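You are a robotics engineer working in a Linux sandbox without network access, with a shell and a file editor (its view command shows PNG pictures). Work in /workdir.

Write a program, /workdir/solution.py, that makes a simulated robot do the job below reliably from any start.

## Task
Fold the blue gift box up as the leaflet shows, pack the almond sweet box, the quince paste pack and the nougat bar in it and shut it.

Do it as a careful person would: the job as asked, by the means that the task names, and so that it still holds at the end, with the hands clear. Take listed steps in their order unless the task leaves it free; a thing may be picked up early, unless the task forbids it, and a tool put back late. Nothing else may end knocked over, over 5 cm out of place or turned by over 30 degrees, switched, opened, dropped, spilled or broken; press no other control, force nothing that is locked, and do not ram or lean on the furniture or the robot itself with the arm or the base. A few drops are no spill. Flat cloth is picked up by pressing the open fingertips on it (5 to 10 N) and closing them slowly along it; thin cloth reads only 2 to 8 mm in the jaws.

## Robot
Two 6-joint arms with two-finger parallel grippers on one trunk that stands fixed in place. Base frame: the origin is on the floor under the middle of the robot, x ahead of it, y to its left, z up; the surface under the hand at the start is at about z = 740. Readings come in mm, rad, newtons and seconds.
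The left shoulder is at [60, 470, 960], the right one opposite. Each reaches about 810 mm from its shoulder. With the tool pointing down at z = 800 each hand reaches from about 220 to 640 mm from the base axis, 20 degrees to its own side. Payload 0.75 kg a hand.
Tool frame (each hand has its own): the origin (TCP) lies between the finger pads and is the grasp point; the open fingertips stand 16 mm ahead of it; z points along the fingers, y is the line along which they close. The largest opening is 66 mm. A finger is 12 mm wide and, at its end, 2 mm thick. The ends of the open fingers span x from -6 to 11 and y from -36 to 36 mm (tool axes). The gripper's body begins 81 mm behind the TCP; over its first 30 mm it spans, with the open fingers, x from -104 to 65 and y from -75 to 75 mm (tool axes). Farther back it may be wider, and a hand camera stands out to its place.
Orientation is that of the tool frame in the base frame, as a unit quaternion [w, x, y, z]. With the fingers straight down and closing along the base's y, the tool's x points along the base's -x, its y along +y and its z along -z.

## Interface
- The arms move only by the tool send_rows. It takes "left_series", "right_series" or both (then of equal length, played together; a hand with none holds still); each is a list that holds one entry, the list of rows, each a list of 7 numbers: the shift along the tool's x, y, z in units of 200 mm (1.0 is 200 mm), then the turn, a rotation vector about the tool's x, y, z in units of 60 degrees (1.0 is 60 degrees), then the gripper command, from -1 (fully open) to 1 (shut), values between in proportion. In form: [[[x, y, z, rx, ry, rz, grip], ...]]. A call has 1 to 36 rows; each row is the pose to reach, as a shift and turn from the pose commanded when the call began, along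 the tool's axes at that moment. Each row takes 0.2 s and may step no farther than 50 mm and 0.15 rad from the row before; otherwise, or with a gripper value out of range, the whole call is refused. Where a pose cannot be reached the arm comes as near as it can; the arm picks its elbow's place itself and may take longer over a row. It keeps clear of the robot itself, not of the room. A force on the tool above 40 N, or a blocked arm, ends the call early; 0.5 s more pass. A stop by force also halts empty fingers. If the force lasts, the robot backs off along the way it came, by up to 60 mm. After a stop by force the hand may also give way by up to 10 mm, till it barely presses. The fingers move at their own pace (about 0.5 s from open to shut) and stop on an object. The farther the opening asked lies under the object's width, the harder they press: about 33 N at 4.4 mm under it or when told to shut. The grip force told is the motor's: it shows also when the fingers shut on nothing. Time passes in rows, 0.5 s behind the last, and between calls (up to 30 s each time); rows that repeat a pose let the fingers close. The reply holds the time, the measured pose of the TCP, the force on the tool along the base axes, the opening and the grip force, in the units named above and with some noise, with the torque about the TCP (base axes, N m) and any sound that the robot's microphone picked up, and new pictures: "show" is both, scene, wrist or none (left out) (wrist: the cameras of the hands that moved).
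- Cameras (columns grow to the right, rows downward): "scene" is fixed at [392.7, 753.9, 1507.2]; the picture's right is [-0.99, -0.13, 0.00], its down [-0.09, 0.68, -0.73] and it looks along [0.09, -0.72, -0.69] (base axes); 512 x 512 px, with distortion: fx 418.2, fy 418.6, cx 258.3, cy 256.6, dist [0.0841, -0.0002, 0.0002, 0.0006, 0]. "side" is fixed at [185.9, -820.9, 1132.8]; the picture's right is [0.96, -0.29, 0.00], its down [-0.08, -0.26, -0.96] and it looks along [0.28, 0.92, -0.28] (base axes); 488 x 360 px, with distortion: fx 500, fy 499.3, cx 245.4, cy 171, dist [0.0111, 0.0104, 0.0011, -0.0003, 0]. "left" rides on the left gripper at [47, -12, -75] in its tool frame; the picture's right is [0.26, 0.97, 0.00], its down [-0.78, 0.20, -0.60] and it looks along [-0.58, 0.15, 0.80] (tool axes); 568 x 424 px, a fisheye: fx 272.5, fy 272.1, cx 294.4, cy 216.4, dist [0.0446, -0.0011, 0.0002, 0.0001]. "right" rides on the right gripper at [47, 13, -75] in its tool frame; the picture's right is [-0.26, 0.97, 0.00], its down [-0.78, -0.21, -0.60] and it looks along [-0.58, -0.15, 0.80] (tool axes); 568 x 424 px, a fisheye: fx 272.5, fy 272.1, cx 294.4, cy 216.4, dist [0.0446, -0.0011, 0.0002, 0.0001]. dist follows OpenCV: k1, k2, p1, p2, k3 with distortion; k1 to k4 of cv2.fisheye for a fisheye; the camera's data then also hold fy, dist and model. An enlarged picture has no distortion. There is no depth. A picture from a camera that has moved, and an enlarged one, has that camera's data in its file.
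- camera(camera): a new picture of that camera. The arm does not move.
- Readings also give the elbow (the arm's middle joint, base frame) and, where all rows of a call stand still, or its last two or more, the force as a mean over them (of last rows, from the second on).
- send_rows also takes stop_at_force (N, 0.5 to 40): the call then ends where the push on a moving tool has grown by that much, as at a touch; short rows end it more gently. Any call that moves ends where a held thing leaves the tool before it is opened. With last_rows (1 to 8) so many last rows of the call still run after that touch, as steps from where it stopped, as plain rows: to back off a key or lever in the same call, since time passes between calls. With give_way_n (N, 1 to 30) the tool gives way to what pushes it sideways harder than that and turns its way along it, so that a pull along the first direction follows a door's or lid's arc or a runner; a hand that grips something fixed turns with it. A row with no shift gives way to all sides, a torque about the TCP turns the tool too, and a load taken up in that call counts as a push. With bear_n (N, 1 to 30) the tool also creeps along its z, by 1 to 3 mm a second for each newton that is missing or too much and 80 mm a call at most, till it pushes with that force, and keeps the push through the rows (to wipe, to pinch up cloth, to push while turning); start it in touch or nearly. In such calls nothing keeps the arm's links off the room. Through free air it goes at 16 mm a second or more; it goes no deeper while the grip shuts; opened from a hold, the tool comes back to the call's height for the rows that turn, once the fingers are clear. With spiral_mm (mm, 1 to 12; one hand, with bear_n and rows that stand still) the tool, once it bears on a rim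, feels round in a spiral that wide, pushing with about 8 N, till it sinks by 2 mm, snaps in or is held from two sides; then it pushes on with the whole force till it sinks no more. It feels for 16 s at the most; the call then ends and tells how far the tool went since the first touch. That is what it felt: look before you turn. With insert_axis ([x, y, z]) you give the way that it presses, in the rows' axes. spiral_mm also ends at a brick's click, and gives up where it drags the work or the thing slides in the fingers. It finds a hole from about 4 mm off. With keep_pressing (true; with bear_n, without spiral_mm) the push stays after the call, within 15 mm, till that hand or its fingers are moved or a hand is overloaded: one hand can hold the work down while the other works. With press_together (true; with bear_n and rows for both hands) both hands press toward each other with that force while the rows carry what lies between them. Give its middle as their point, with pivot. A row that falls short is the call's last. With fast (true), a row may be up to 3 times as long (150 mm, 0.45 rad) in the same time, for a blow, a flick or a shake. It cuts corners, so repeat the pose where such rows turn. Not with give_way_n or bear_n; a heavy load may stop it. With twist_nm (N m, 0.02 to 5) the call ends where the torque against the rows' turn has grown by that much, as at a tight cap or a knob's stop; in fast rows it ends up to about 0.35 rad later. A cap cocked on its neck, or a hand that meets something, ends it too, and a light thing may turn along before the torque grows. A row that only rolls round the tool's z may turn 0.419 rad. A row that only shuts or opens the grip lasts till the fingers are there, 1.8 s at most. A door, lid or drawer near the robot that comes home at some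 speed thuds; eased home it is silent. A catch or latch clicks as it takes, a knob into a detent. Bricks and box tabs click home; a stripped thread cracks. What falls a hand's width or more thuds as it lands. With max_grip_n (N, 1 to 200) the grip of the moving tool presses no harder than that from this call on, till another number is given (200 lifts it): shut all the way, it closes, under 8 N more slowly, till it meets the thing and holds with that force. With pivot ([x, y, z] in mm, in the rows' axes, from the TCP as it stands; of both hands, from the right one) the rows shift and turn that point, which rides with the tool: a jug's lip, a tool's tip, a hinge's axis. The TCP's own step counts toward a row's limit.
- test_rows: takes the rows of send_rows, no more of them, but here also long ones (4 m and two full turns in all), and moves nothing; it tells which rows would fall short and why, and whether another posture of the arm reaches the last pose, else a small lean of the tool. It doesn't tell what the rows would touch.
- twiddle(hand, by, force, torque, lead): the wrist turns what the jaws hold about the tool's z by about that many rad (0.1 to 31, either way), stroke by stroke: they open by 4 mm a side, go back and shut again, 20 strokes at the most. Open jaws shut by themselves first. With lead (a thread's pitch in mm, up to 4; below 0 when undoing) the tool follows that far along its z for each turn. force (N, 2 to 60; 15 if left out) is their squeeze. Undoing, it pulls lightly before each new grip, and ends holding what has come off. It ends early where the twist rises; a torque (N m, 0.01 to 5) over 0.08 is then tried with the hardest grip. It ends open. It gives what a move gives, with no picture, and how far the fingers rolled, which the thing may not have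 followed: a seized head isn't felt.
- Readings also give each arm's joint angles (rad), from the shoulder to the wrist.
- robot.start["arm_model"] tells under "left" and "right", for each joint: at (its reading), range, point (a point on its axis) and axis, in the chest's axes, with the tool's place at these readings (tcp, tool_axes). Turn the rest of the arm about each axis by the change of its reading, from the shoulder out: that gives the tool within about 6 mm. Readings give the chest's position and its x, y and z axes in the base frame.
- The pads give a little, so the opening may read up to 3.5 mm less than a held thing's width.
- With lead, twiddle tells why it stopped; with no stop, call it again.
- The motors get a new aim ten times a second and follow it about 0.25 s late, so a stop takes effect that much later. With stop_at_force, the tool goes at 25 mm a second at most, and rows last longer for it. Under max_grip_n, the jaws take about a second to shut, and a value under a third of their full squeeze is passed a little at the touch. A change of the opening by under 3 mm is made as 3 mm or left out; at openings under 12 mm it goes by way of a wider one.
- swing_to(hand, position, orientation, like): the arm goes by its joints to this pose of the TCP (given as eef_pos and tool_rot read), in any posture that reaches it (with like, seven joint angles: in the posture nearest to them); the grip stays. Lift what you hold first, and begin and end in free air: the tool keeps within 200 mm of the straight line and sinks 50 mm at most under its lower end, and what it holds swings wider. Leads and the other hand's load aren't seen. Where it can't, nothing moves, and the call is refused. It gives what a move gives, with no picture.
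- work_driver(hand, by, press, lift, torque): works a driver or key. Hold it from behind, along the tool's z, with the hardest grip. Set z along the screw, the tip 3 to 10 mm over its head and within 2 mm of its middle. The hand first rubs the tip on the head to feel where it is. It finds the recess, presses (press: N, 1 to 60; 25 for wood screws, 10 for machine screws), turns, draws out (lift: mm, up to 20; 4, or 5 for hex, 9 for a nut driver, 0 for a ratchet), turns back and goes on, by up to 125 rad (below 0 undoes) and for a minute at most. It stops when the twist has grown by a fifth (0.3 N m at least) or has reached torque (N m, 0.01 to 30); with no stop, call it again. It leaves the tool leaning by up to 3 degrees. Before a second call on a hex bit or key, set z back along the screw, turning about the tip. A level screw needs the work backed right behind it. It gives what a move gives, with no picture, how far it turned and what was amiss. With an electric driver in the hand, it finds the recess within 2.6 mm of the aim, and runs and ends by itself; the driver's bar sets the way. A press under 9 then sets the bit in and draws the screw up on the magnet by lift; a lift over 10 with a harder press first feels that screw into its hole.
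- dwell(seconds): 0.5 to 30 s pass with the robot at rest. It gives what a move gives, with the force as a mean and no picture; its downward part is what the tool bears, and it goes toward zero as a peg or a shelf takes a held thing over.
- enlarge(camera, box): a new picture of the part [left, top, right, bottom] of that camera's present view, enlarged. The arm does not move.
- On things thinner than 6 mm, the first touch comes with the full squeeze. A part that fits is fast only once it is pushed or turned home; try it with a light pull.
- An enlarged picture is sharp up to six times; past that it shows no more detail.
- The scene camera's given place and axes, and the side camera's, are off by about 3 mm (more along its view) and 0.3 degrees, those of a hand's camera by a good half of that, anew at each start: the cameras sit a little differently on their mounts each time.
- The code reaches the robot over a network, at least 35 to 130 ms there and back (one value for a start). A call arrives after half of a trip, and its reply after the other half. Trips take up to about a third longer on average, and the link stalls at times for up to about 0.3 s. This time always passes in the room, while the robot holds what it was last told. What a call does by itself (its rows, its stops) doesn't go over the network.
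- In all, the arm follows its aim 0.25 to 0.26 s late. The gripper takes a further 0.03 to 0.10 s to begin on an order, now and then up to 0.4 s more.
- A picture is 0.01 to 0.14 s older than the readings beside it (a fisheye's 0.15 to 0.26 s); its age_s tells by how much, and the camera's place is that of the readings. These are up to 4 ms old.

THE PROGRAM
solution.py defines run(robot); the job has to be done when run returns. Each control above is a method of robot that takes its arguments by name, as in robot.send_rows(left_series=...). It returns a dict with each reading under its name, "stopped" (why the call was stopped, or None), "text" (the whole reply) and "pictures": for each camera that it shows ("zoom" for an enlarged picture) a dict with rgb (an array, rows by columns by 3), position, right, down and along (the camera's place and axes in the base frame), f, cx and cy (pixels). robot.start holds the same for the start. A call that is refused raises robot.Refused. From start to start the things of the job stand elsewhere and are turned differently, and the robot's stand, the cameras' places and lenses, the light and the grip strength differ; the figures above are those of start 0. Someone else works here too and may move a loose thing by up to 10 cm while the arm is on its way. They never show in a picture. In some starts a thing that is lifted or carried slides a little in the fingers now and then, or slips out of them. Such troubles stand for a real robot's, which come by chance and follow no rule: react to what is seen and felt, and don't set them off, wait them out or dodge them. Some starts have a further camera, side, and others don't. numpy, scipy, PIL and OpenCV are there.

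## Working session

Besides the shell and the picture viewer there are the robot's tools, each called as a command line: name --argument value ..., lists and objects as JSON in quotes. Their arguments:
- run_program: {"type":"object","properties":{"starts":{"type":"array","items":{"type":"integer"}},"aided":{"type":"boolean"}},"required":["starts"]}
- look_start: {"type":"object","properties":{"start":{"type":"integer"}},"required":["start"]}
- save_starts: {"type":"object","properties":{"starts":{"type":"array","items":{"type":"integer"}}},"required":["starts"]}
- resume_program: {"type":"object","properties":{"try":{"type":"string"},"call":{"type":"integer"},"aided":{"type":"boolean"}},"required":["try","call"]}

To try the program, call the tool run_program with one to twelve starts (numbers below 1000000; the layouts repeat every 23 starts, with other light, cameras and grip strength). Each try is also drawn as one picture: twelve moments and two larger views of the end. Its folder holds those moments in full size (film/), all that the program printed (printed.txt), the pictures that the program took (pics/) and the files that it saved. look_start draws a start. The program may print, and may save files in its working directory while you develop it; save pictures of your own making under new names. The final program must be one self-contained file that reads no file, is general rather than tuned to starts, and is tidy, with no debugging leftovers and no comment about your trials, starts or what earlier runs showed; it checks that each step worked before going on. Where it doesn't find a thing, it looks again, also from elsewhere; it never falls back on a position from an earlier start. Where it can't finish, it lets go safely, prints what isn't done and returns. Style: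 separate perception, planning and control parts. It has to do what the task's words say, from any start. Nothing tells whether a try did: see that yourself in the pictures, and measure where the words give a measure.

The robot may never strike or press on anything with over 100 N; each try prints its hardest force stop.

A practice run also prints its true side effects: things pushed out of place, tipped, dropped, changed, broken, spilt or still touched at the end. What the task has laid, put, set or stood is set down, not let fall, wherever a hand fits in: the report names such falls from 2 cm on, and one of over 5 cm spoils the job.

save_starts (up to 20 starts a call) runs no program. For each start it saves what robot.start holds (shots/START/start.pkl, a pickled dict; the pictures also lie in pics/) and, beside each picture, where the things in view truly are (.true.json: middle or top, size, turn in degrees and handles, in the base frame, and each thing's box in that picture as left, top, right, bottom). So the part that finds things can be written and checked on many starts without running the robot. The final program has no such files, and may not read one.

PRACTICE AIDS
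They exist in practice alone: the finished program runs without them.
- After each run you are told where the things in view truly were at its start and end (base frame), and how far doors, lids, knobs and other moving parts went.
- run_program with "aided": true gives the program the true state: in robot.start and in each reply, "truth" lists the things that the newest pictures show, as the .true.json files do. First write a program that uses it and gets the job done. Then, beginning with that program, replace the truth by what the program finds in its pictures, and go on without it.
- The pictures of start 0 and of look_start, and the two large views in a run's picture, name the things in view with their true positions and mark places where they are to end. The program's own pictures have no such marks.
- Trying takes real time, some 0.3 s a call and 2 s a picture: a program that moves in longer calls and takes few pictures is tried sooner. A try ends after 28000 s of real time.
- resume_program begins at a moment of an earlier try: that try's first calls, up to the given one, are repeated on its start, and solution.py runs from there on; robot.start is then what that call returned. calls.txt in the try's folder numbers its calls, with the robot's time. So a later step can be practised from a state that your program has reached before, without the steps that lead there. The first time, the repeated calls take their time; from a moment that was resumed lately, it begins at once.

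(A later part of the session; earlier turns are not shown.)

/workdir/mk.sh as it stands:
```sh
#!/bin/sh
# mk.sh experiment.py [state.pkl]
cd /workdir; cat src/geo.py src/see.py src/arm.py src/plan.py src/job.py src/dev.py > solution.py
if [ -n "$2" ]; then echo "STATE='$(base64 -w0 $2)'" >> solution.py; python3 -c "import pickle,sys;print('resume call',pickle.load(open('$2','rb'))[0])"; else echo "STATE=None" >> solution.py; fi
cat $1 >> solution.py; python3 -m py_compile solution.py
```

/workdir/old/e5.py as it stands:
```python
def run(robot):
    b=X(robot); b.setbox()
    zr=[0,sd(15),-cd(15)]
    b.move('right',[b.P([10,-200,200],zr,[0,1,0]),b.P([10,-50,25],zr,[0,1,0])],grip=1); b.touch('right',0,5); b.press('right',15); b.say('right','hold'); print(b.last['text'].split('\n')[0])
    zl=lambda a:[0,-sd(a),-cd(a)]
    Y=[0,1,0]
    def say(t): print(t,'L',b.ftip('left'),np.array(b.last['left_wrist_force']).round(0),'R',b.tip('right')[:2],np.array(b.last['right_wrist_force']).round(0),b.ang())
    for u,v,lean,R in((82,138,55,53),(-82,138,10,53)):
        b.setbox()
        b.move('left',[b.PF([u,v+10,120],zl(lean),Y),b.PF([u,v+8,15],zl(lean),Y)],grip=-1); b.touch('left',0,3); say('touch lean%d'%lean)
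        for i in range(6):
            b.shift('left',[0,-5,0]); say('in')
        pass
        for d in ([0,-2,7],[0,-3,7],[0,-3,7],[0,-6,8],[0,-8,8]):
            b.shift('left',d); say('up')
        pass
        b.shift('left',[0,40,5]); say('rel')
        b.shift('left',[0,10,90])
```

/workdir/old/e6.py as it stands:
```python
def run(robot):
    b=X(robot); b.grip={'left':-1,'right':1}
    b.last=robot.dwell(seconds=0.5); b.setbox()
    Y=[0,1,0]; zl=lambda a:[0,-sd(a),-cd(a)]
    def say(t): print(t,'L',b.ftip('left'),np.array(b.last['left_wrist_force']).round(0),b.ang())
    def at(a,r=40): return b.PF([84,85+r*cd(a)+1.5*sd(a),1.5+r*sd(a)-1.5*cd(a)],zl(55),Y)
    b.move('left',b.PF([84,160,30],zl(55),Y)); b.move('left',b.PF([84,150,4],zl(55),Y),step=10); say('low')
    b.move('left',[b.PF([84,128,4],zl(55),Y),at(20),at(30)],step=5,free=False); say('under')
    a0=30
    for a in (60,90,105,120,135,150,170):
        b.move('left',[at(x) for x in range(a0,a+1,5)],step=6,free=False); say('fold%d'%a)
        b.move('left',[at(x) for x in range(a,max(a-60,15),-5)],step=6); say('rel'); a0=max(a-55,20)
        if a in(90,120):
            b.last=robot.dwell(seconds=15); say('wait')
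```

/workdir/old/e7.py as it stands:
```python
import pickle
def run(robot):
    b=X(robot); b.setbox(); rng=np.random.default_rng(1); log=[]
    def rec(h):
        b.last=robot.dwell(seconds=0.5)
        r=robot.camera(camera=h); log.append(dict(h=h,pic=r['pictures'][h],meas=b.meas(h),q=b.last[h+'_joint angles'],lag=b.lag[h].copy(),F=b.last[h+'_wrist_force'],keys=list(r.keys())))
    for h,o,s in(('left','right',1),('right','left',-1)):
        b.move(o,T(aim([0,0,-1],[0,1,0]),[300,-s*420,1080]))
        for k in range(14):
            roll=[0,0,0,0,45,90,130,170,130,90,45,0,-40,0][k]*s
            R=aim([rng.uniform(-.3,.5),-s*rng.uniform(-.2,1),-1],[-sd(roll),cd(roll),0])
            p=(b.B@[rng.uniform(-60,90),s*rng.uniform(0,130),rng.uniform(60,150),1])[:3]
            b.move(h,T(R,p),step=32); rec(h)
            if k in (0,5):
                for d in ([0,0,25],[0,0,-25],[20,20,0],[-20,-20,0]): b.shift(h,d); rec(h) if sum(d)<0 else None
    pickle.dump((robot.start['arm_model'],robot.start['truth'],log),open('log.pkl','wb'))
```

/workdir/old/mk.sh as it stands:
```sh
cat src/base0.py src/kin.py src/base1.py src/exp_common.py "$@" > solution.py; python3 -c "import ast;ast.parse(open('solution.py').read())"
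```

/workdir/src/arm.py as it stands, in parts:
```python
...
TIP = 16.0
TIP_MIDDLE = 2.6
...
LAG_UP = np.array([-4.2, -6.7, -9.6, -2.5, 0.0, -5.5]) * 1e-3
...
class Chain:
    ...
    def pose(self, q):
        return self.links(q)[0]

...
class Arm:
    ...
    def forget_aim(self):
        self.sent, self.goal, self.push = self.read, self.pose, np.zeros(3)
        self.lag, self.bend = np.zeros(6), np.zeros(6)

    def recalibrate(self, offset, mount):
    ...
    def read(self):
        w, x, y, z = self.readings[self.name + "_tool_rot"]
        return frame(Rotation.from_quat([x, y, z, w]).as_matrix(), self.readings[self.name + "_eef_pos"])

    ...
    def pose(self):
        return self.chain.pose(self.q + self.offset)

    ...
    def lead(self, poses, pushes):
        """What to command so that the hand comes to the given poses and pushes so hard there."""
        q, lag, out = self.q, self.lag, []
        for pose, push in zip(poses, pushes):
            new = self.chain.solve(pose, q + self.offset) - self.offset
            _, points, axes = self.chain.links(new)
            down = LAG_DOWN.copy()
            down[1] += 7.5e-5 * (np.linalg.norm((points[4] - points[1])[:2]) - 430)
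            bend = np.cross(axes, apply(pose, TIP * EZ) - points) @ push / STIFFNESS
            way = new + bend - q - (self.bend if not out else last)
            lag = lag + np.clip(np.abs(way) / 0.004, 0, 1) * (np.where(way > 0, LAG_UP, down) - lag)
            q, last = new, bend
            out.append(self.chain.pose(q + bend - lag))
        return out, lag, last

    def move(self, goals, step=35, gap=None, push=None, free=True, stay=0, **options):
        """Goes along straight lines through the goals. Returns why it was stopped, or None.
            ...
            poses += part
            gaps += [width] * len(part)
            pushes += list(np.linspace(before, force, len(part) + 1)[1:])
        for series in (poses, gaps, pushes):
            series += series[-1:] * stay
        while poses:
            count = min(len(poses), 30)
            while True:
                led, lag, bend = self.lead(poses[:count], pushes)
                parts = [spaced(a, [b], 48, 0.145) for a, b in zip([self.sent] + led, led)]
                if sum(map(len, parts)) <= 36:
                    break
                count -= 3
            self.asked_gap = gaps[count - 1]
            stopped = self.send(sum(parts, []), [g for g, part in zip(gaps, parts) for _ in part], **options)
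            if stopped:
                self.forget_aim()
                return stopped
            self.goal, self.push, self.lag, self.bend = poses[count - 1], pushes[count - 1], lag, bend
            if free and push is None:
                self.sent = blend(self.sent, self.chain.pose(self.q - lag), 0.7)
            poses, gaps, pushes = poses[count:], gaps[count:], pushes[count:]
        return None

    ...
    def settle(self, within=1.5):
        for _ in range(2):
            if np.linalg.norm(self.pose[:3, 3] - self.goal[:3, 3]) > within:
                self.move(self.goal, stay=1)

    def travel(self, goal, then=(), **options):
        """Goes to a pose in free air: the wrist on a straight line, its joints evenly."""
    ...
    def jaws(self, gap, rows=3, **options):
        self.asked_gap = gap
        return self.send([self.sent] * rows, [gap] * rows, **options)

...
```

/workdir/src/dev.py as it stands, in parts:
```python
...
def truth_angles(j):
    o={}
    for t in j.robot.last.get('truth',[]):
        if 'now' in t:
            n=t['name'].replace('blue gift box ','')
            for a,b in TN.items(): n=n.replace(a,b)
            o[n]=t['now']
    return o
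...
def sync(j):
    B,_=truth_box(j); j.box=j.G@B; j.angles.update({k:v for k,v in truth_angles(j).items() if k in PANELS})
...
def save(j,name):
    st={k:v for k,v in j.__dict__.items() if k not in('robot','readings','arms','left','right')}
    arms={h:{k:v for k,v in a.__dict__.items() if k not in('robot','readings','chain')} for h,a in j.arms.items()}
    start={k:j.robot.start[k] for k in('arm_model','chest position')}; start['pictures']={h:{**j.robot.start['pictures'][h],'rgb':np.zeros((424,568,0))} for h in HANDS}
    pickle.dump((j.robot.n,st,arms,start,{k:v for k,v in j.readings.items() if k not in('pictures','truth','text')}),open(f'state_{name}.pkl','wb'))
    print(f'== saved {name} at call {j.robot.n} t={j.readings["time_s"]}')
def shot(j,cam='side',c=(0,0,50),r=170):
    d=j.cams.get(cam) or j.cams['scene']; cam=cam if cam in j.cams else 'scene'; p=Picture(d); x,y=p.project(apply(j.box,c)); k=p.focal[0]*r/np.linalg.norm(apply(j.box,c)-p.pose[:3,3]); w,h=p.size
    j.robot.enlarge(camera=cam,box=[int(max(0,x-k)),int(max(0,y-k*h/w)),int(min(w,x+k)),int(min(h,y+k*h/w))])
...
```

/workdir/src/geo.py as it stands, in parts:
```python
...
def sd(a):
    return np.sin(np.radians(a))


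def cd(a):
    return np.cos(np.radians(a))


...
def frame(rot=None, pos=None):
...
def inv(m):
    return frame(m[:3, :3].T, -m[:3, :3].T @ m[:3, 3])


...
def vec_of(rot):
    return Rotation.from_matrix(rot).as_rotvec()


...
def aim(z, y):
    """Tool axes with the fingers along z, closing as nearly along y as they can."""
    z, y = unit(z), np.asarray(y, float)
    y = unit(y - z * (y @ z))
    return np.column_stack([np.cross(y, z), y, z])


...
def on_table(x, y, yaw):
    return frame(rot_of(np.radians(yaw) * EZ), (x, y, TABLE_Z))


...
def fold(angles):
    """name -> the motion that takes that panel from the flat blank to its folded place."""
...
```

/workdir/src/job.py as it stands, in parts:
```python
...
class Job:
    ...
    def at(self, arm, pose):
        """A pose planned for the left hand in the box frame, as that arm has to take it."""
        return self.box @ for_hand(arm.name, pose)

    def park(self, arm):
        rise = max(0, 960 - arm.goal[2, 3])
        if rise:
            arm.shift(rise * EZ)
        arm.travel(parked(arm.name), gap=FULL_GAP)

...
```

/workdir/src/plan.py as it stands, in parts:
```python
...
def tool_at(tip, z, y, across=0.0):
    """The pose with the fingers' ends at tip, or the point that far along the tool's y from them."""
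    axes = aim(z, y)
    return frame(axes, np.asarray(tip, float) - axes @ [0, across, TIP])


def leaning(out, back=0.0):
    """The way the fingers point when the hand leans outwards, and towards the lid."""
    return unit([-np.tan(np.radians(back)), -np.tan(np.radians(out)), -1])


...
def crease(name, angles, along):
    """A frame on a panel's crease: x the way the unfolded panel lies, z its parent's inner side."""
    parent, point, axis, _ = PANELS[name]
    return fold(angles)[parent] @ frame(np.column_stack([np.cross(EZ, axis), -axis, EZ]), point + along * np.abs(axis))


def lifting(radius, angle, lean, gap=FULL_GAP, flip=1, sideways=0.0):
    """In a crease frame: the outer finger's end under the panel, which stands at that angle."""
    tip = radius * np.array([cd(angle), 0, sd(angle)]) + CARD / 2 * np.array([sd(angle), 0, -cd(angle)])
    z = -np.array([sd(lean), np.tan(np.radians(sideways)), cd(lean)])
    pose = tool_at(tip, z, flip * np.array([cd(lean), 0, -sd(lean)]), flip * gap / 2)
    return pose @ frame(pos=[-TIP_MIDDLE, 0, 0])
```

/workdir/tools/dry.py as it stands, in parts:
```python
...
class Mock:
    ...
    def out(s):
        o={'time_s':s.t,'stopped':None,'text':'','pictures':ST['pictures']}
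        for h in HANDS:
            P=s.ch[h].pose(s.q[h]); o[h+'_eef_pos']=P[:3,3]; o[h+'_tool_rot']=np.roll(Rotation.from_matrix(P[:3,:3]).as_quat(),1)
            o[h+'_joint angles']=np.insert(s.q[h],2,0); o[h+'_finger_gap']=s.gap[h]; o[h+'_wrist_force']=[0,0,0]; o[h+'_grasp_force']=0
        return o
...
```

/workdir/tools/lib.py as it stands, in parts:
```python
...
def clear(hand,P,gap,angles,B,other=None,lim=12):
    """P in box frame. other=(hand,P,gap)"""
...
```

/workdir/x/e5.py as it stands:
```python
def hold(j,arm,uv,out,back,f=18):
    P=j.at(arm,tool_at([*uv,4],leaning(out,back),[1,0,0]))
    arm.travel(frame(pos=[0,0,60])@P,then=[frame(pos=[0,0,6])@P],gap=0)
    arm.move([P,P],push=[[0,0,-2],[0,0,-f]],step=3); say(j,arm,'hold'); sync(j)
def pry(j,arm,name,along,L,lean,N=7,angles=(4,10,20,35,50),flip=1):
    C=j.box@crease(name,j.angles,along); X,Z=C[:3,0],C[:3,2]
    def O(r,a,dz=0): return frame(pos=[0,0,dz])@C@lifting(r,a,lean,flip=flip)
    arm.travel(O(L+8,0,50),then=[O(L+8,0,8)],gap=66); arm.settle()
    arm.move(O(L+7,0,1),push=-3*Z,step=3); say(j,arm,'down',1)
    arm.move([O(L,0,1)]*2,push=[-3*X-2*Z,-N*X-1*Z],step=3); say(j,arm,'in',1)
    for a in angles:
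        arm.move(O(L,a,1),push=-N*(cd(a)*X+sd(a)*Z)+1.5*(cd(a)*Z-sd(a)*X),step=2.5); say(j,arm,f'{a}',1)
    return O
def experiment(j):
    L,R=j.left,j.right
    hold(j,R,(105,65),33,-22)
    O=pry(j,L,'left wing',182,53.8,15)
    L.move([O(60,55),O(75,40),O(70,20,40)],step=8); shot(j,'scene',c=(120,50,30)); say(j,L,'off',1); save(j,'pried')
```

resume_program --try "017_start0" --call 47 --aided true

```text
start 0: the program ran to its end; ended at 103 s after 13 calls; force stops 0; side effects: sweet box back is still touched; picture: runs/021_start0/film.png
truly, at the start (base frame, mm): blue gift box middle [377.0, 130.0, 741.0], turned -90.0 degrees; almond sweet box middle [588.0, -241.0, 761.0], turned -126.0 degrees; blue gift box inside top [381.0, 130.0, 743.0], turned -90.0 degrees; quince paste pack middle [520.0, -186.0, 761.0], turned -135.0 degrees; nougat bar middle [457.0, -137.0, 762.0], turned -125.0 degrees; blue gift box front wall middle [289.0, 129.0, 741.0], turned to 0.0 degrees (shut 90.0, open 0.0); blue gift box left front ear middle [289.0, 239.0, 741.0], turned to -0.0 degrees (shut 90.0, open 0.0); blue gift box left outer wall middle [376.0, 250.0, 741.0], turned to -0.0 degrees (shut 90.0, open 0.0); blue gift box right front ear middle [291.0, 19.0, 741.0], turned to -0.0 degrees (shut 90.0, open 0.0); blue gift box back wall middle [465.0, 131.0, 741.0], turned to -0.0 degrees (shut 90.0, open 0.0); blue gift box right outer wall middle [378.0, 10.0, 741.0], turned to -0.0 degrees (shut 90.0, open 0.0); blue gift box left wall top middle [375.0, 285.0, 741.0], turned to 0.0 degrees (shut 90.0, open 0.0); blue gift box left back ear middle [462.0, 241.0, 741.0], turned to 0.0 degrees (shut 90.0, open 0.0); blue gift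 box right wall top middle [378.0, -25.0, 741.0], turned to 0.0 degrees (shut 90.0, open 0.0); blue gift box right back ear middle [464.0, 21.0, 741.0], turned to 0.0 degrees (shut 90.0, open 0.0); blue gift box left inner wall middle [375.0, 319.0, 741.0], turned to 0.0 degrees (shut 90.0, open 0.0)
truly, at the end (base frame, mm): blue gift box middle [380.0, 134.0, 742.0], turned -91.0 degrees; almond sweet box middle [588.0, -241.0, 761.0], turned -126.0 degrees; blue gift box inside top [384.0, 134.0, 743.0], turned -91.0 degrees; quince paste pack middle [520.0, -186.0, 761.0], turned -135.0 degrees; nougat bar middle [457.0, -137.0, 762.0], turned -125.0 degrees; blue gift box right back ear middle [464.0, 22.0, 742.0], turned to 0.8 degrees (shut 90.0, open 0.0); blue gift box back wall middle [468.0, 132.0, 741.0], turned to -0.1 degrees (shut 90.0, open 0.0); blue gift box right lid wing middle [552.0, 30.0, 742.0], turned to 0.7 degrees (shut 90.0, open 0.0); blue gift box left lid wing middle [557.0, 230.0, 743.0], turned to 2.4 degrees (shut 90.0, open 0.0); blue gift box lid middle [554.0, 130.0, 742.0], turned to 0.8 degrees (shut 90.0, open 0.0); blue gift box right outer wall middle [377.0, 14.0, 742.0], turned to 0.1 degrees (shut 90.0, open 0.0); blue gift box left back ear middle [469.0, 242.0, 742.0], turned to 0.0 degrees (shut 90.0, open 0.0); blue gift box right wall top middle [376.0, -21.0, 742.0], turned to -0.0 degrees (shut 90.0, open 0.0); blue gift box right inner wall middle [375.0, -55.0, 742.0], turned to -0.0 degrees (shut 90.0, open 0.0); blue gift box tuck flap middle [637.0, 128.0, 743.0], turned to -0.0 degrees (shut 90.0, open 0.0); blue gift box right front ear middle [291.0, 26.0, 742.0], turned to 0.0 degrees (shut 90.0, open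 0.0)
truly, parts that move: blue gift box front wall turns from 90 (shut) to 0 (open) degrees: 0 at the start, 0 to 0 on the way, 0 at the end; blue gift box left front ear turns from 90 (shut) to 0 (open) degrees: -0 at the start, -0 to -0 on the way, -0 at the end; blue gift box left outer wall turns from 90 (shut) to 0 (open) degrees: -0 at the start, -0 to -0 on the way, -0 at the end; blue gift box right front ear turns from 90 (shut) to 0 (open) degrees: -0 at the start, -0 to -0 on the way, 0 at the end; blue gift box back wall turns from 90 (shut) to 0 (open) degrees: -0 at the start, -0.1 to -0 on the way, -0.1 at the end; blue gift box right outer wall turns from 90 (shut) to 0 (open) degrees: -0 at the start, -0 to 0.1 on the way, 0.1 at the end; blue gift box left wall top turns from 90 (shut) to 0 (open) degrees: 0 at the start, 0 to 0 on the way, 0 at the end; blue gift box left back ear turns from 90 (shut) to 0 (open) degrees: 0 at the start, 0 to 0 on the way, 0 at the end
#49 hold r [106.8 -64.    9. ] F [ 1 -2 30] g0 dB [0 0 0]  
#52 down l [184.5 139.4   0.7] F [-1  1  7] g66 dB [0 0 0]  
#53 in l [189.9 131.9   4.4] F [ 2  7 -4] g66 dB [ 2  3 -1]  LW=3
#54 4 l [191.5 130.5  11. ] F [ 8  5 -3] g66 dB [ 3  4 -2]  LW=10
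#55 10 l [190.3 130.   14.8] F [ 7  5 -4] g66 dB [ 3  4 -2]  LW=11 lid=3
#56 20 l [174.6  96.6  23.7] F [ 2 -1 -4] g66 dB [ 3  4 -2]  LW=2
#57 35 l [177.8  98.7  31.2] F [ 1  0 -4] g66 dB [ 3  4 -2]  LW=2
#58 50 l [177.7  93.3  41.8] F [ 2  0 -3] g66 dB [ 3  4 -2]  LW=2
#60 off l [187.4 142.6  66.7] F [ 9 -4 -2] g66 dB [ 3  4 -2]  LW=2
== saved pried at call 60 t=102.6
```

```bash
cd /workdir && python3 - <<'E'
s=open('src/arm.py').read()
s=s.replace('''            way = new + bend - q - (self.bend if not out else last)
            lag = lag + np.clip(np.abs(way) / 0.004, 0, 1) * (np.where(way > 0, LAG_UP, down) - lag)
            q, last = new, bend
            out.append(self.chain.pose(q + bend - lag))
        return out, lag, last
''','''            lag = lag + np.clip(np.abs(new - q) / 0.004, 0, 1) * (np.where(new > q, LAG_UP, down) - lag)
            q = new
            out.append(self.chain.pose(q + bend - lag))
        return out, lag
''').replace("led, lag, bend = self.lead","led, lag = self.lead").replace("self.goal, self.push, self.lag, self.bend = poses[count - 1], pushes[count - 1], lag, bend","self.goal, self.push, self.lag = poses[count - 1], pushes[count - 1], lag")
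s=s.replace('''        self.sent, self.goal, self.push = self.read, self.pose, np.zeros(3)
        self.lag, self.bend = np.zeros(6), np.zeros(6)
''','''        self.sent, self.goal, self.push, self.lag = self.read, self.pose, np.zeros(3), np.zeros(6)
''')
open('src/arm.py','w').write(s)
s=open('src/plan.py').read()
s=s.replace('''def leaning(''','''def touching(spot, z, y):
    """The pose of shut fingers whose lowest corner is at spot."""
    axes = aim(z, y)
    corner = [TIP_MIDDLE - 6 * np.clip(5 * axes[2, 0], -1, 1), -1.5 * np.clip(5 * axes[2, 1], -1, 1), TIP]
    return frame(axes, np.asarray(spot, float) - axes @ corner)


def leaning(''',1)
open('src/plan.py','w').write(s)
E
cat > x/lib1.py <<'E'
def hold(j,arm,uv,out,back,f=20,y=[1,0,0]):
    P=j.at(arm,touching([*uv,3.5],leaning(out,back),y))
    arm.travel(frame(pos=[0,0,60])@P,then=[frame(pos=[0,0,6])@P],gap=0)
    arm.move([P,P],push=[[0,0,-2],[0,0,-f]],step=3); say(j,arm,'hold'); sync(j)
def pry(j,arm,name,along,L,lean,N=10,angles=(10,25,50),flip=1,sideways=0):
    C=j.box@crease(name,j.angles,along); X,Z=C[:3,0],C[:3,2]
    def O(r,a,dz=0): return frame(pos=[0,0,dz])@C@lifting(r,a,lean,flip=flip,sideways=sideways)
    arm.travel(O(L+7,0,50),then=[O(L+7,0,8)],gap=66); arm.settle()
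    arm.move([O(L+6,0,1),O(L+5,0,1),O(L-1,0,1)],push=[-3*Z,-3*X-3*Z,-3*X-3*Z],step=3,stay=1); say(j,arm,'in',1)
    arm.goal=arm.pose; arm.move(arm.goal,push=-N*X-3*Z); say(j,arm,'load',1)
    C=frame(pos=(arm.pose-O(L,0,0))[:3,3])@C; arm.goal=arm.pose
    a0=0
    for a1 in angles:
        A=np.linspace(a0,a1,max(2,int((a1-a0)/4))+1)[1:]; a0=a1
        arm.move([O(L,a) for a in A],push=[-N*(cd(a)*X+sd(a)*Z)+1.0*(cd(a)*Z-sd(a)*X) for a in A],step=6); say(j,arm,f'{a1}',1)
    return O
E
cat x/lib1.py - > x/e5.py <<'E'
def experiment(j):
    L,R=j.left,j.right
    hold(j,R,(105,65),33,-22)
    O=pry(j,L,'left wing',182,53.8,15)
    L.move([L.goal,O(65,50),O(75,40),O(70,20,40)],step=8); shot(j,'scene',c=(120,50,30)); say(j,L,'off',1); save(j,'pried')
    R.move([R.goal,frame(pos=[0,0,60])@R.goal])
    hold(j,R,(0,40),30,-10)
    O=pry(j,L,'left inner',0,62,15,angles=(15,50))
    L.move([L.goal,O(75,50),O(85,40),O(80,20,40)],step=8); say(j,L,'off',1)
    R.move([R.goal,frame(pos=[0,0,60])@R.goal])
    hold(j,R,(20,-30),38,-10)
    O=pry(j,L,'front',35,62.8,10,angles=(15,50),flip=-1)
    L.move([L.goal,O(75,50),O(85,40),O(80,20,40)],step=8); say(j,L,'off',1)
E
sh mk.sh x/e5.py runs/017_start0/state_survey.pkl; python3 tools/dry.py
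```

```text
resume call 47
hold; in; load; 10; 25; 50; off; == saved pried at call 59 t=21.299999999999972
hold; in; load; 15; 50; off;    DRY right UNREACH q[ 60  70  40  20  40 -40] 0 | right UNREACH q[ 60  70  30  20  40 -40] 0
   DRY right UNREACH q[ 60  70  30  20  40 -40] 0
hold;    DRY left rail/other hous 2 | left f-/other hous 19 | left hous/other hous 2 | left wrist/other hous 18 | left f+/other hous 5
   DRY left f+/other rail 5 | left rail/other hous 19
   DRY left f+/other rail 3 | left rail/other rail 20
   DRY left f+/other rail 1 | left rail/other hous 12 | left rail/other rail 16 | left f+/other f+ 20 | left rail/other wrist 22
in;    DRY left f+/other f+ 15 | left f+/other rail 2 | left f+/other wrist 17 | left rail/other rail 15 | left rail/other hous 6
load;    DRY left f+/other f+ 8 | left f+/other rail 1 | left f+/other hous 11 | left f+/other wrist 6 | left rail/other rail 21
15;    DRY left f+/other f+ 3 | left f+/other rail 3 | left f+/other hous 1 | left f+/other wrist 7 | left rail/other hous 1
50;    DRY left f+/other f+ 6 | left f+/other rail 13 | left f+/other hous 1 | left f+/other wrist 12 | left rail/other hous 1
off; 
```

```bash
cd /workdir && cat x/lib1.py - > x/e5.py <<'E'
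def up(j,*arms):
    for a in arms: a.move([a.goal,frame(pos=[0,0,70])@a.goal])
def experiment(j):
    L,R=j.left,j.right
    hold(j,R,(105,65),33,-22)
    O=pry(j,L,'left wing',182,53.8,15)
    L.move([L.goal,O(65,50),O(75,40),O(70,20,40)],step=8); shot(j,'scene',c=(120,50,30)); say(j,L,'off',1); save(j,'pried')
    up(j,R,L)
    hold(j,R,(0,40),30,-10)
    O=pry(j,L,'left inner',0,62,15,angles=(15,50))
    L.move([L.goal,O(75,50),O(85,40),O(80,20,40)],step=8); say(j,L,'off',1)
    up(j,R,L); j.park(R)
    hold(j,L,(95,-35),15,0)
    O=pry(j,R,'front',-40,62.8,10,angles=(15,50),flip=-1,sideways=-15)
    R.move([R.goal,O(75,50),O(85,40),O(80,20,40)],step=8); say(j,R,'off',1)
E
sh mk.sh x/e5.py runs/017_start0/state_survey.pkl; python3 tools/dry.py; python3 - <<'E'
exec(open('/workdir/tools/lib.py').read())
B=on_table(377,130,0)
for flip in(1,-1):
  for sw in(15,-15):
    P=crease('front',{},-40)@lifting(63,0,10,flip=flip,sideways=sw); print(flip,sw,P[:3,0].round(1),P[:3,2].round(2),clear('right',P,66,{},B))
for y in([1,0,0],[-1,0,0]):
    P=touching([95,-35,3],leaning(15,0),y); print(P[:3,0],clear('left',P,0,{},B))
E
```

```text
resume call 47
hold; in; load; 10; 25; 50; off; == saved pried at call 59 t=21.299999999999972
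hold; in; load; 15; 50; off; hold; Traceback (most recent call last):
  File "solution.py", line 752, in run
    try: experiment(j)
         ~~~~~~~~~~^^^
  File "solution.py", line 784, in experiment
    O=pry(j,R,'front',-40,62.8,10,angles=(15,50),flip=-1,sideways=-15)
  File "solution.py", line 762, in pry
    arm.travel(O(L+7,0,50),then=[O(L+7,0,8)],gap=66); arm.settle()
    ~~~~~~~~~~^^^^^^^^^^^^^^^^^^^^^^^^^^^^^^^^^^^^^^
  File "solution.py", line 560, in travel
    raise Trouble(f"the {self.name} arm does not reach where it has to go")
sol.Trouble: the right arm does not reach where it has to go

1 15 [ 0.  -1.  -0.3] [ 0.2  0.3 -0.9] q[ 69  54  64  -5  45 -19] r543 f+/table -2 f-/table 10
1 -15 [-0.  -1.   0.3] [ 0.2 -0.3 -0.9] UNREACH q[ 73  70  32 -13  90 -15] r596 f+/table -2 f-/table 10
-1 15 [-0.   1.   0.3] [ 0.2  0.3 -0.9] q[ 69  53  66  -5  44 161] r538 f+/table 10 f-/table -2
-1 -15 [ 0.   1.  -0.3] [ 0.2 -0.3 -0.9] UNREACH q[ 72  69  32 -13  90 165] r596 f+/table 10 f-/table -2
[ 0.   1.  -0.3] q[ 38  50  71  15  51 -60] r526 f+/table 3 f-/table 3
[ 0.  -1.   0.3] q[ 38  50  72  15  50 119] r523 f+/table 3 f-/table 3
```

```bash
cd /workdir && python3 - <<'E'
s=open('src/plan.py').read()
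s=s.replace('''    return pose @ frame(pos=[-TIP_MIDDLE, 0, 0])''','''    return pose @ frame(pos=[6 * np.clip(5 * pose[2, 0], -1, 1) - TIP_MIDDLE, 0, 0])''')
open('src/plan.py','w').write(s)
E
sed -i 's/flip=-1,sideways=-15/flip=1,sideways=10/' x/e5.py; sh mk.sh x/e5.py runs/017_start0/state_survey.pkl; python3 tools/dry.py
```

```text
resume call 47
hold; in; load; 10; 25; 50; off; == saved pried at call 59 t=21.299999999999972
hold; in; load; 15; 50; off; hold; in; load; 15; 50; off; 
```

resume_program --try "017_start0" --call 47 --aided true

```text
start 0: the program ran to its end; ended at 156 s after 37 calls; force stops 0; side effects: sweet box back is still touched; picture: runs/022_start0/film.png
truly, at the start (base frame, mm): blue gift box middle [377.0, 130.0, 741.0], turned -90.0 degrees; almond sweet box middle [588.0, -241.0, 761.0], turned -126.0 degrees; blue gift box inside top [381.0, 130.0, 743.0], turned -90.0 degrees; quince paste pack middle [520.0, -186.0, 761.0], turned -135.0 degrees; nougat bar middle [457.0, -137.0, 762.0], turned -125.0 degrees; blue gift box front wall middle [289.0, 129.0, 741.0], turned to 0.0 degrees (shut 90.0, open 0.0); blue gift box left front ear middle [289.0, 239.0, 741.0], turned to -0.0 degrees (shut 90.0, open 0.0); blue gift box left outer wall middle [376.0, 250.0, 741.0], turned to -0.0 degrees (shut 90.0, open 0.0); blue gift box right front ear middle [291.0, 19.0, 741.0], turned to -0.0 degrees (shut 90.0, open 0.0); blue gift box back wall middle [465.0, 131.0, 741.0], turned to -0.0 degrees (shut 90.0, open 0.0); blue gift box right outer wall middle [378.0, 10.0, 741.0], turned to -0.0 degrees (shut 90.0, open 0.0); blue gift box left wall top middle [375.0, 285.0, 741.0], turned to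 0.0 degrees (shut 90.0, open 0.0); blue gift box left back ear middle [462.0, 241.0, 741.0], turned to 0.0 degrees (shut 90.0, open 0.0); blue gift box right wall top middle [378.0, -25.0, 741.0], turned to 0.0 degrees (shut 90.0, open 0.0); blue gift box right back ear middle [464.0, 21.0, 741.0], turned to 0.0 degrees (shut 90.0, open 0.0); blue gift box left inner wall middle [375.0, 319.0, 741.0], turned to 0.0 degrees (shut 90.0, open 0.0)
truly, at the end (base frame, mm): blue gift box middle [378.0, 133.0, 742.0], turned -91.0 degrees; almond sweet box middle [588.0, -241.0, 761.0], turned -126.0 degrees; blue gift box inside top [382.0, 133.0, 743.0], turned -91.0 degrees; quince paste pack middle [520.0, -186.0, 761.0], turned -135.0 degrees; nougat bar middle [457.0, -137.0, 762.0], turned -125.0 degrees; blue gift box back wall middle [466.0, 132.0, 741.0], turned to 0.3 degrees (shut 90.0, open 0.0); blue gift box right back ear middle [464.0, 22.0, 742.0], turned to 0.5 degrees (shut 90.0, open 0.0); blue gift box lid middle [553.0, 131.0, 741.0], turned to 0.1 degrees (shut 90.0, open 0.0); blue gift box front wall middle [291.0, 134.0, 742.0], turned to -0.1 degrees (shut 90.0, open 0.0); blue gift box right lid wing middle [552.0, 30.0, 742.0], turned to 0.7 degrees (shut 90.0, open 0.0); blue gift box right front ear middle [290.0, 24.0, 742.0], turned to -0.0 degrees (shut 90.0, open 0.0); blue gift box right outer wall middle [377.0, 13.0, 742.0], turned to 0.2 degrees (shut 90.0, open 0.0); blue gift box left back ear middle [466.0, 242.0, 742.0], turned to 0.1 degrees (shut 90.0, open 0.0); blue gift box right wall top middle [376.0, -22.0, 742.0], turned to -0.0 degrees (shut 90.0, open 0.0); blue gift box left lid wing middle [554.0, 231.0, 744.0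], turned to 6.8 degrees (shut 90.0, open 0.0); blue gift box tuck flap middle [635.0, 129.0, 742.0], turned to -0.0 degrees (shut 90.0, open 0.0)
truly, parts that move: blue gift box front wall turns from 90 (shut) to 0 (open) degrees: 0 at the start, -0.1 to 5.3 on the way, -0.1 at the end; blue gift box left front ear turns from 90 (shut) to 0 (open) degrees: -0 at the start, -0 to -0 on the way, 0 at the end; blue gift box left outer wall turns from 90 (shut) to 0 (open) degrees: -0 at the start, -0.1 to 0.2 on the way, 0.2 at the end; blue gift box right front ear turns from 90 (shut) to 0 (open) degrees: -0 at the start, -0 to -0 on the way, -0 at the end; blue gift box back wall turns from 90 (shut) to 0 (open) degrees: -0 at the start, -0.1 to 9.8 on the way, 0.3 at the end; blue gift box right outer wall turns from 90 (shut) to 0 (open) degrees: -0 at the start, -0 to 1.4 on the way, 0.2 at the end; blue gift box left wall top turns from 90 (shut) to 0 (open) degrees: 0 at the start, -1.5 to 13.7 on the way, -1.3 at the end; blue gift box left back ear turns from 90 (shut) to 0 (open) degrees: 0 at the start, 0 to 0.1 on the way, 0.1 at the end
#49 hold r [107.8 -56.5   8.9] F [-5 -7 32] g0 dB [1 2 0]  
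#53 in l [184.2 134.6   0.4] F [-12  10   9] g66 dB [0 0 0]  
#54 load l [184.6 134.1   0.8] F [-8 14  5] g66 dB [0 1 0]  
#55 10 l [188.2 131.7  12.8] F [ 8  6 -3] g66 dB [ 1  3 -1]  LW=11
#56 25 l [188.2 128.4  23.6] F [ 3  8 -1] g66 dB [ 1  3 -1]  LW=24
#57 50 l [171.3  88.8  37.8] F [-2  1 -2] g66 dB [ 1  3 -1]  LW=7
#59 off l [185.2 146.1  65.7] F [ 8 -4 -3] g66 dB [ 1  3 -1]  LW=7
== saved pried at call 59 t=101.6
#63 hold r [  1.3 -30.9   8.5] F [-3 -5 29] g0 dB [ 1  2 -1]  LW=7
#66 in l [  1.5 221.1   0.8] F [-6  7  7] g66 dB [0 0 0]  
#67 load l [  1.6 219.2   0.5] F [-4 11  7] g66 dB [0 0 0]  
#68 15 l [  1.8 218.   15.5] F [ 0 10 -3] g66 dB [0 0 0]  LI=7 LR=7
#69 50 l [  2.  201.6  45.9] F [-1  9  2] g66 dB [0 0 0]  LI=32 LR=14
#70 off l [ -0.4 233.5  65.2] F [ 2 -1 -3] g66 dB [0 0 0]  LI=11
#76 hold l [ 94.8 -42.    4.8] F [ 1 -2 30] g0 dB [-1 -2  0]  LW=7
#80 in r [-60.8 -31.5  13.8] F [-11 -17  13] g66 dB [0 0 0]  LW=7
#81 load r [-53.9 -32.7  14.2] F [-13 -12  10] g66 dB [0 0 0]  LW=7
#82 15 r [-53.  -33.8  24.6] F [-10   0  -4] g66 dB [0 0 0] t3 back=3 LW=7
#83 50 r [-49.6 -32.2  48.3] F [-16 -12   2] g66 dB [1 0 0] t10 back=10 front=5 LW=7
#84 off r [-62.7 -33.9  81.7] F [ 3 12 -2] g66 dB [0 1 0]  LW=7
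```

```bash
cd /workdir && cat >> x/lib1.py <<'E'
def up(j,*arms):
    for a in arms: a.move([a.goal,frame(pos=[0,0,70])@a.goal])
def under(j,arm,name,along,L,lean,path,flip=1,sideways=0,gap=40,fresh=True):
    C=j.box@crease(name,{},along); X,Z=C[:3,0],C[:3,2]
    def O(r,a,dz=0): return frame(pos=[0,0,dz])@C@lifting(r,a,lean,gap,flip=flip,sideways=sideways)
    arm.travel(O(L+10,0,40),then=[O(L+10,0,8)],gap=gap); arm.settle()
    arm.move([O(L+9,0,1),O(L+8,0,1),O(L-4,0,1)],push=[-2*Z,-2*X-2*Z,-2*X-2*Z],step=3,stay=1); say(j,arm,'under',1)
    r0,a0=L-4,0
    for r1,a1 in path:
        S=np.linspace(0,1,int((a1-a0)/6)+2)[1:]; A=a0+S*(a1-a0)
        arm.move([O(r0+s*(r1-r0),a) for s,a in zip(S,A)],push=[-2*max(0,1-a/50)*X+1.5*(cd(a)*Z-sd(a)*X) for a in A],step=8); say(j,arm,f'{a1}',1); r0,a0=r1,a1
    return O
E
cat x/lib1.py - > x/e6.py <<'E'
def experiment(j):
    L,R=j.left,j.right
    O=under(j,L,'left wing',184,53.8,30,((44,20),(40,50),(40,80),(40,112)))
    L.move([O(42,90),O(45,60,30),O(45,60,70)],step=10); say(j,L,'off',1)
    up(j,R); hold(j,R,(-25,40),30,-5); shot(j,'scene',c=(120,50,30)); sync(j); save(j,'wing')
    w=j.angles.get('left wing',63)
    def G(th,al,w,r=26,g=3): return j.box@crease('left wing',{'back':th,'lid':al-th},184)@tool_at([r*cd(w),0,r*sd(w)],[-cd(w),0,-sd(w)],[sd(w),0,-cd(w)])@frame(pos=[-TIP_MIDDLE,0,0])
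    L.travel(G(0,0,w,80),then=[G(0,0,w,50)],gap=40); L.move(G(0,0,w),step=8); L.settle(); say(j,L,'around')
    L.jaws(0,4); say(j,L,'grip'); save(j,'grip')
    for th,al in((15,15),(35,30),(50,30),(70,30),(90,30),(110,30),(125,30),(138,30)):
        if L.move(G(th,al,w),step=8,free=False): break
        say(j,L,f'{th}/{al-th}')
        if j.angles is not None and truth_angles(j).get('lid',-99)>al-th+25: break
    shot(j,c=(50,50,50)); save(j,'over')
E
sh mk.sh x/e6.py runs/022_start0/state_pried.pkl; python3 tools/dry.py
```

```text
resume call 59
under; 20; 50; 80; 112; off; hold; == saved wing at call 72 t=20.799999999999972
Traceback (most recent call last):
  File "solution.py", line 752, in run
    try: experiment(j)
         ~~~~~~~~~~^^^
  File "solution.py", line 790, in experiment
    L.travel(G(0,0,w,80),then=[G(0,0,w,50)],gap=40); L.move(G(0,0,w),step=8); L.settle(); say(j,L,'around')
    ~~~~~~~~^^^^^^^^^^^^^^^^^^^^^^^^^^^^^^^^^^^^^^^
  File "solution.py", line 560, in travel
    raise Trouble(f"the {self.name} arm does not reach where it has to go")
sol.Trouble: the left arm does not reach where it has to go
```

```bash
cd /workdir && sed -i "s/w=j.angles.get('left wing',63)/w=max(58,j.angles.get('left wing',63))/" x/e6.py; sh mk.sh x/e6.py runs/022_start0/state_pried.pkl; python3 tools/dry.py
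```

```text
resume call 59
under; 20; 50; 80; 112; off; hold; == saved wing at call 72 t=20.799999999999972
around; grip; == saved grip at call 77 t=26.49999999999996
15/0; 35/-5; 50/-20; 70/-40; 90/-60; 110/-80; 125/-95; 138/-108; == saved over at call 86 t=36.09999999999998
```

resume_program --try "022_start0" --call 59 --aided true

```text
start 0: the program ran to its end; ended at 133 s after 20 calls; force stops 0; side effects: sweet box is still touched; sweet box left dust is still touched; picture: runs/023_start0/film.png
truly, at the start (base frame, mm): blue gift box middle [377.0, 130.0, 741.0], turned -90.0 degrees; almond sweet box middle [588.0, -241.0, 761.0], turned -126.0 degrees; blue gift box inside top [381.0, 130.0, 743.0], turned -90.0 degrees; quince paste pack middle [520.0, -186.0, 761.0], turned -135.0 degrees; nougat bar middle [457.0, -137.0, 762.0], turned -125.0 degrees; blue gift box front wall middle [289.0, 129.0, 741.0], turned to 0.0 degrees (shut 90.0, open 0.0); blue gift box left front ear middle [289.0, 239.0, 741.0], turned to -0.0 degrees (shut 90.0, open 0.0); blue gift box left outer wall middle [376.0, 250.0, 741.0], turned to -0.0 degrees (shut 90.0, open 0.0); blue gift box right front ear middle [291.0, 19.0, 741.0], turned to -0.0 degrees (shut 90.0, open 0.0); blue gift box back wall middle [465.0, 131.0, 741.0], turned to -0.0 degrees (shut 90.0, open 0.0); blue gift box right outer wall middle [378.0, 10.0, 741.0], turned to -0.0 degrees (shut 90.0, open 0.0); blue gift box left wall top middle [375.0, 285.0, 741.0], turned to 0.0 degrees (shut 90.0, open 0.0); blue gift box left back ear middle [462.0, 241.0, 741.0], turned to 0.0 degrees (shut 90.0, open 0.0); blue gift box right wall top middle [378.0, -25.0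, 741.0], turned to 0.0 degrees (shut 90.0, open 0.0); blue gift box right back ear middle [464.0, 21.0, 741.0], turned to 0.0 degrees (shut 90.0, open 0.0); blue gift box left inner wall middle [375.0, 319.0, 741.0], turned to 0.0 degrees (shut 90.0, open 0.0)
truly, at the end (base frame, mm): blue gift box middle [375.0, 138.0, 742.0], turned -88.0 degrees; almond sweet box middle [588.0, -241.0, 761.0], turned -126.0 degrees; blue gift box inside top [379.0, 138.0, 743.0], turned -88.0 degrees; quince paste pack middle [520.0, -186.0, 761.0], turned -135.0 degrees; nougat bar middle [457.0, -137.0, 762.0], turned -125.0 degrees; blue gift box left lid wing middle [502.0, 231.0, 838.0], turned to 58.4 degrees (shut 90.0, open 0.0); blue gift box front wall middle [287.0, 136.0, 742.0], turned to 0.1 degrees (shut 90.0, open 0.0); blue gift box right outer wall middle [378.0, 18.0, 742.0], turned to 0.0 degrees (shut 90.0, open 0.0); blue gift box right front ear middle [291.0, 26.0, 742.0], turned to 0.1 degrees (shut 90.0, open 0.0); blue gift box lid middle [516.0, 142.0, 823.0], turned to -10.5 degrees (shut 90.0, open 0.0); blue gift box left back ear middle [448.0, 250.0, 764.0], turned to 0.0 degrees (shut 90.0, open 0.0); blue gift box back wall middle [452.0, 141.0, 765.0], turned to 48.6 degrees (shut 90.0, open 0.0); blue gift box right wall top middle [379.0, -16.0, 742.0], turned to -0.0 degrees (shut 90.0, open 0.0); blue gift box right back ear middle [454.0, 31.0, 764.0], turned to 0.7 degrees (shut 90.0, open 0.0); blue gift box tuck flap middle [581.0, 144.0, 874.0], turned to -0.0 degrees (shut 90.0, open 0.0); blue gift box right inner wall middle [380.0, -51.0, 742.0], turned to -0.0 degrees (shut 90.0, open 0.0)
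truly, parts that move: blue gift box front wall turns from 90 (shut) to 0 (open) degrees: 0 at the start, 0 to 0.1 on the way, 0.1 at the end; blue gift box left front ear turns from 90 (shut) to 0 (open) degrees: -0 at the start, -0 to -0 on the way, 0 at the end; blue gift box left outer wall turns from 90 (shut) to 0 (open) degrees: -0 at the start, -0 to -0 on the way, 0 at the end; blue gift box right front ear turns from 90 (shut) to 0 (open) degrees: -0 at the start, -0 to 0.1 on the way, 0.1 at the end; blue gift box back wall turns from 90 (shut) to 0 (open) degrees: -0 at the start, -0.1 to 48.6 on the way, 48.6 at the end; blue gift box right outer wall turns from 90 (shut) to 0 (open) degrees: -0 at the start, -0 to 0.1 on the way, 0 at the end; blue gift box left wall top turns from 90 (shut) to 0 (open) degrees: 0 at the start, 0 to 0 on the way, 0 at the end; blue gift box left back ear turns from 90 (shut) to 0 (open) degrees: 0 at the start, 0 to 0 on the way, 0 at the end
#61 under l [188.8 138.    1. ] F [-10  10  11] g40 dB [ 1  3 -1]  LW=7
#62 20 l [190.3 126.2  15.9] F [-1  4 -3] g40 dB [ 2  4 -2]  LW=22
#63 50 l [191.  108.6  34.3] F [ 0  2 -3] g40 dB [ 2  4 -2]  LW=51
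#64 80 l [188.9  85.1  45. ] F [-8  5  1] g40 dB [ 2  4 -2]  LW=83
#65 112 l [188.2  64.4  38.1] F [-7  5  2] g40 dB [ 2  4 -2]  LW=114
#66 off l [187.6 101.2 109.8] F [ 0 -1 -3] g40 dB [ 2  4 -2]  LW=56
#69 hold r [-23.7 -32.6   8.3] F [-1 -3 32] g0 dB [ 1  3 -2]  LW=56
== saved wing at call 70 t=121.4
#73 around l [185.4  90.7  23. ] F [ 5 -1 -2] g40 dB [0 0 0]  LW=56
#74 grip l [184.8  92.9  21.8] F [ 7 -1  0] g2 dB [0 0 0]  LW=58
== saved grip at call 74 t=126.9
#75 15/0 l [175.8  92.6  52.1] F [10 -2 -5] g2 dB [0 0 0]  back=13 LW=58 lid=3
#76 35/-5 l [154.9  93.3  85.8] F [10 -4 -7] g2 dB [0 1 1]  back=32 LW=58
#77 50/-20 l [143.4  96.5  95.4] F [ 9 -2 -9] g2 dB [-2  2  2]  back=40 LW=58 lid=-6
#78 70/-40 l [127.2 101.5 104.6] F [10 -1 -9] g2 dB [-4  3  3]  back=48 LW=58 lid=-10
== saved over at call 79 t=132.8
```

```bash
cd /workdir && cat x/lib1.py - > x/e7.py <<'E'
def experiment(j):
    L,R=j.left,j.right; w=58
    def G(th,al,w,r=26,g=3): return j.box@crease('left wing',{'back':th,'lid':al-th},184)@tool_at([r*cd(w),0,r*sd(w)],[-cd(w),0,-sd(w)],[sd(w),0,-cd(w)])@frame(pos=[-TIP_MIDDLE,0,0])
    for th,al in((80,30),(90,30),(105,35)):
        if L.move(G(th,al,w),step=8,free=False): break
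        say(j,L,f'{th}/{al-th}'); print(truth_angles(j).get('lid'),np.degrees(vec_of(inv(L.goal)[:3,:3]@L.pose[:3,:3])),j.readings['left_moment'])
    shot(j,c=(50,50,50))
E
sh mk.sh x/e7.py runs/023_start0/state_over.pkl
```

```text
resume call 79
```

resume_program --try "023_start0" --call 79 --aided true

```text
start 0: the program ran to its end; ended at 136 s after 4 calls; force stops 0; side effects: sweet box is still touched; sweet box left dust is still touched; picture: runs/024_start0/film.png
truly, at the start (base frame, mm): blue gift box middle [377.0, 130.0, 741.0], turned -90.0 degrees; almond sweet box middle [588.0, -241.0, 761.0], turned -126.0 degrees; blue gift box inside top [381.0, 130.0, 743.0], turned -90.0 degrees; quince paste pack middle [520.0, -186.0, 761.0], turned -135.0 degrees; nougat bar middle [457.0, -137.0, 762.0], turned -125.0 degrees; blue gift box front wall middle [289.0, 129.0, 741.0], turned to 0.0 degrees (shut 90.0, open 0.0); blue gift box left front ear middle [289.0, 239.0, 741.0], turned to -0.0 degrees (shut 90.0, open 0.0); blue gift box left outer wall middle [376.0, 250.0, 741.0], turned to -0.0 degrees (shut 90.0, open 0.0); blue gift box right front ear middle [291.0, 19.0, 741.0], turned to -0.0 degrees (shut 90.0, open 0.0); blue gift box back wall middle [465.0, 131.0, 741.0], turned to -0.0 degrees (shut 90.0, open 0.0); blue gift box right outer wall middle [378.0, 10.0, 741.0], turned to -0.0 degrees (shut 90.0, open 0.0); blue gift box left wall top middle [375.0, 285.0, 741.0], turned to 0.0 degrees (shut 90.0, open 0.0); blue gift box left back ear middle [462.0, 241.0, 741.0], turned to 0.0 degrees (shut 90.0, open 0.0); blue gift box right wall top middle [378.0, -25.0, 741.0], turned to 0.0 degrees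 (shut 90.0, open 0.0); blue gift box right back ear middle [464.0, 21.0, 741.0], turned to 0.0 degrees (shut 90.0, open 0.0); blue gift box left inner wall middle [375.0, 319.0, 741.0], turned to 0.0 degrees (shut 90.0, open 0.0)
truly, at the end (base frame, mm): blue gift box middle [371.0, 140.0, 741.0], turned -86.0 degrees; almond sweet box middle [588.0, -241.0, 761.0], turned -126.0 degrees; blue gift box inside top [375.0, 141.0, 743.0], turned -86.0 degrees; quince paste pack middle [520.0, -186.0, 761.0], turned -135.0 degrees; nougat bar middle [457.0, -137.0, 762.0], turned -125.0 degrees; blue gift box left lid wing middle [468.0, 237.0, 853.0], turned to 57.4 degrees (shut 90.0, open 0.0); blue gift box front wall middle [283.0, 134.0, 742.0], turned to 0.1 degrees (shut 90.0, open 0.0); blue gift box right outer wall middle [380.0, 21.0, 742.0], turned to 0.1 degrees (shut 90.0, open 0.0); blue gift box right front ear middle [292.0, 24.0, 742.0], turned to 0.1 degrees (shut 90.0, open 0.0); blue gift box lid middle [490.0, 149.0, 841.0], turned to -12.4 degrees (shut 90.0, open 0.0); blue gift box back wall middle [441.0, 145.0, 770.0], turned to 63.6 degrees (shut 90.0, open 0.0); blue gift box left back ear middle [433.0, 255.0, 769.0], turned to 0.0 degrees (shut 90.0, open 0.0); blue gift box right wall top middle [382.0, -14.0, 742.0], turned to -0.0 degrees (shut 90.0, open 0.0); blue gift box right back ear middle [448.0, 36.0, 769.0], turned to 0.6 degrees (shut 90.0, open 0.0); blue gift box tuck flap middle [541.0, 153.0, 905.0], turned to -0.0 degrees (shut 90.0, open 0.0); blue gift box right inner wall middle [385.0, -48.0, 742.0], turned to -0.0 degrees (shut 90.0, open 0.0)
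truly, parts that move: blue gift box front wall turns from 90 (shut) to 0 (open) degrees: 0 at the start, 0 to 0.1 on the way, 0.1 at the end; blue gift box left front ear turns from 90 (shut) to 0 (open) degrees: -0 at the start, -0 to -0 on the way, 0 at the end; blue gift box left outer wall turns from 90 (shut) to 0 (open) degrees: -0 at the start, -0 to -0 on the way, 0 at the end; blue gift box right front ear turns from 90 (shut) to 0 (open) degrees: -0 at the start, -0 to 0.1 on the way, 0.1 at the end; blue gift box back wall turns from 90 (shut) to 0 (open) degrees: -0 at the start, -0.1 to 63.8 on the way, 63.6 at the end; blue gift box right outer wall turns from 90 (shut) to 0 (open) degrees: -0 at the start, -0 to 0.1 on the way, 0.1 at the end; blue gift box left wall top turns from 90 (shut) to 0 (open) degrees: 0 at the start, 0 to 0 on the way, 0 at the end; blue gift box left back ear turns from 90 (shut) to 0 (open) degrees: 0 at the start, 0 to 0 on the way, 0 at the end
#80 80/-50 l [118.8 102.6 109. ] F [10  0 -7] g2 dB [-5  4  4]  back=53 LW=58 lid=-12
-11.7 [-1.3  0.1  0.1] [0.17, -0.54, -0.08]
#81 90/-60 l [109.4 105.4 112.5] F [11  1 -6] g2 dB [-7  5  5]  back=56 LW=58 lid=-13
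-12.6 [-1.5 -0.6  0. ] [0.21, -0.57, -0.04]
#82 105/-70 l [ 91.7 106.  120.4] F [11  1 -2] g3 dB [-8  5  6]  back=64 LW=57 lid=-13
-12.7 [-1.6 -1.   0.2] [0.23, -0.51, -0.08]
```

```bash
cd /workdir && cat x/lib1.py - > x/e7.py <<'E'
def experiment(j):
    L,R=j.left,j.right; sync(j); A=dict(j.angles)
    rel=inv(j.box@fold(A)['left wing'])@L.pose; L.goal=L.pose
    for th,lid in((35,-10),(35,-25),(35,-42),(35,0),(35,40)):
        A.update(back=th,lid=lid)
        if L.move(j.box@fold(A)['left wing']@rel,step=8,free=False): break
        say(j,L,f'{th}/{lid}'); print(truth_angles(j).get('lid'),j.readings['left_moment'],j.readings['left_grasp_force'])
E
sh mk.sh x/e7.py runs/023_start0/state_over.pkl
```

```text
resume call 79
```

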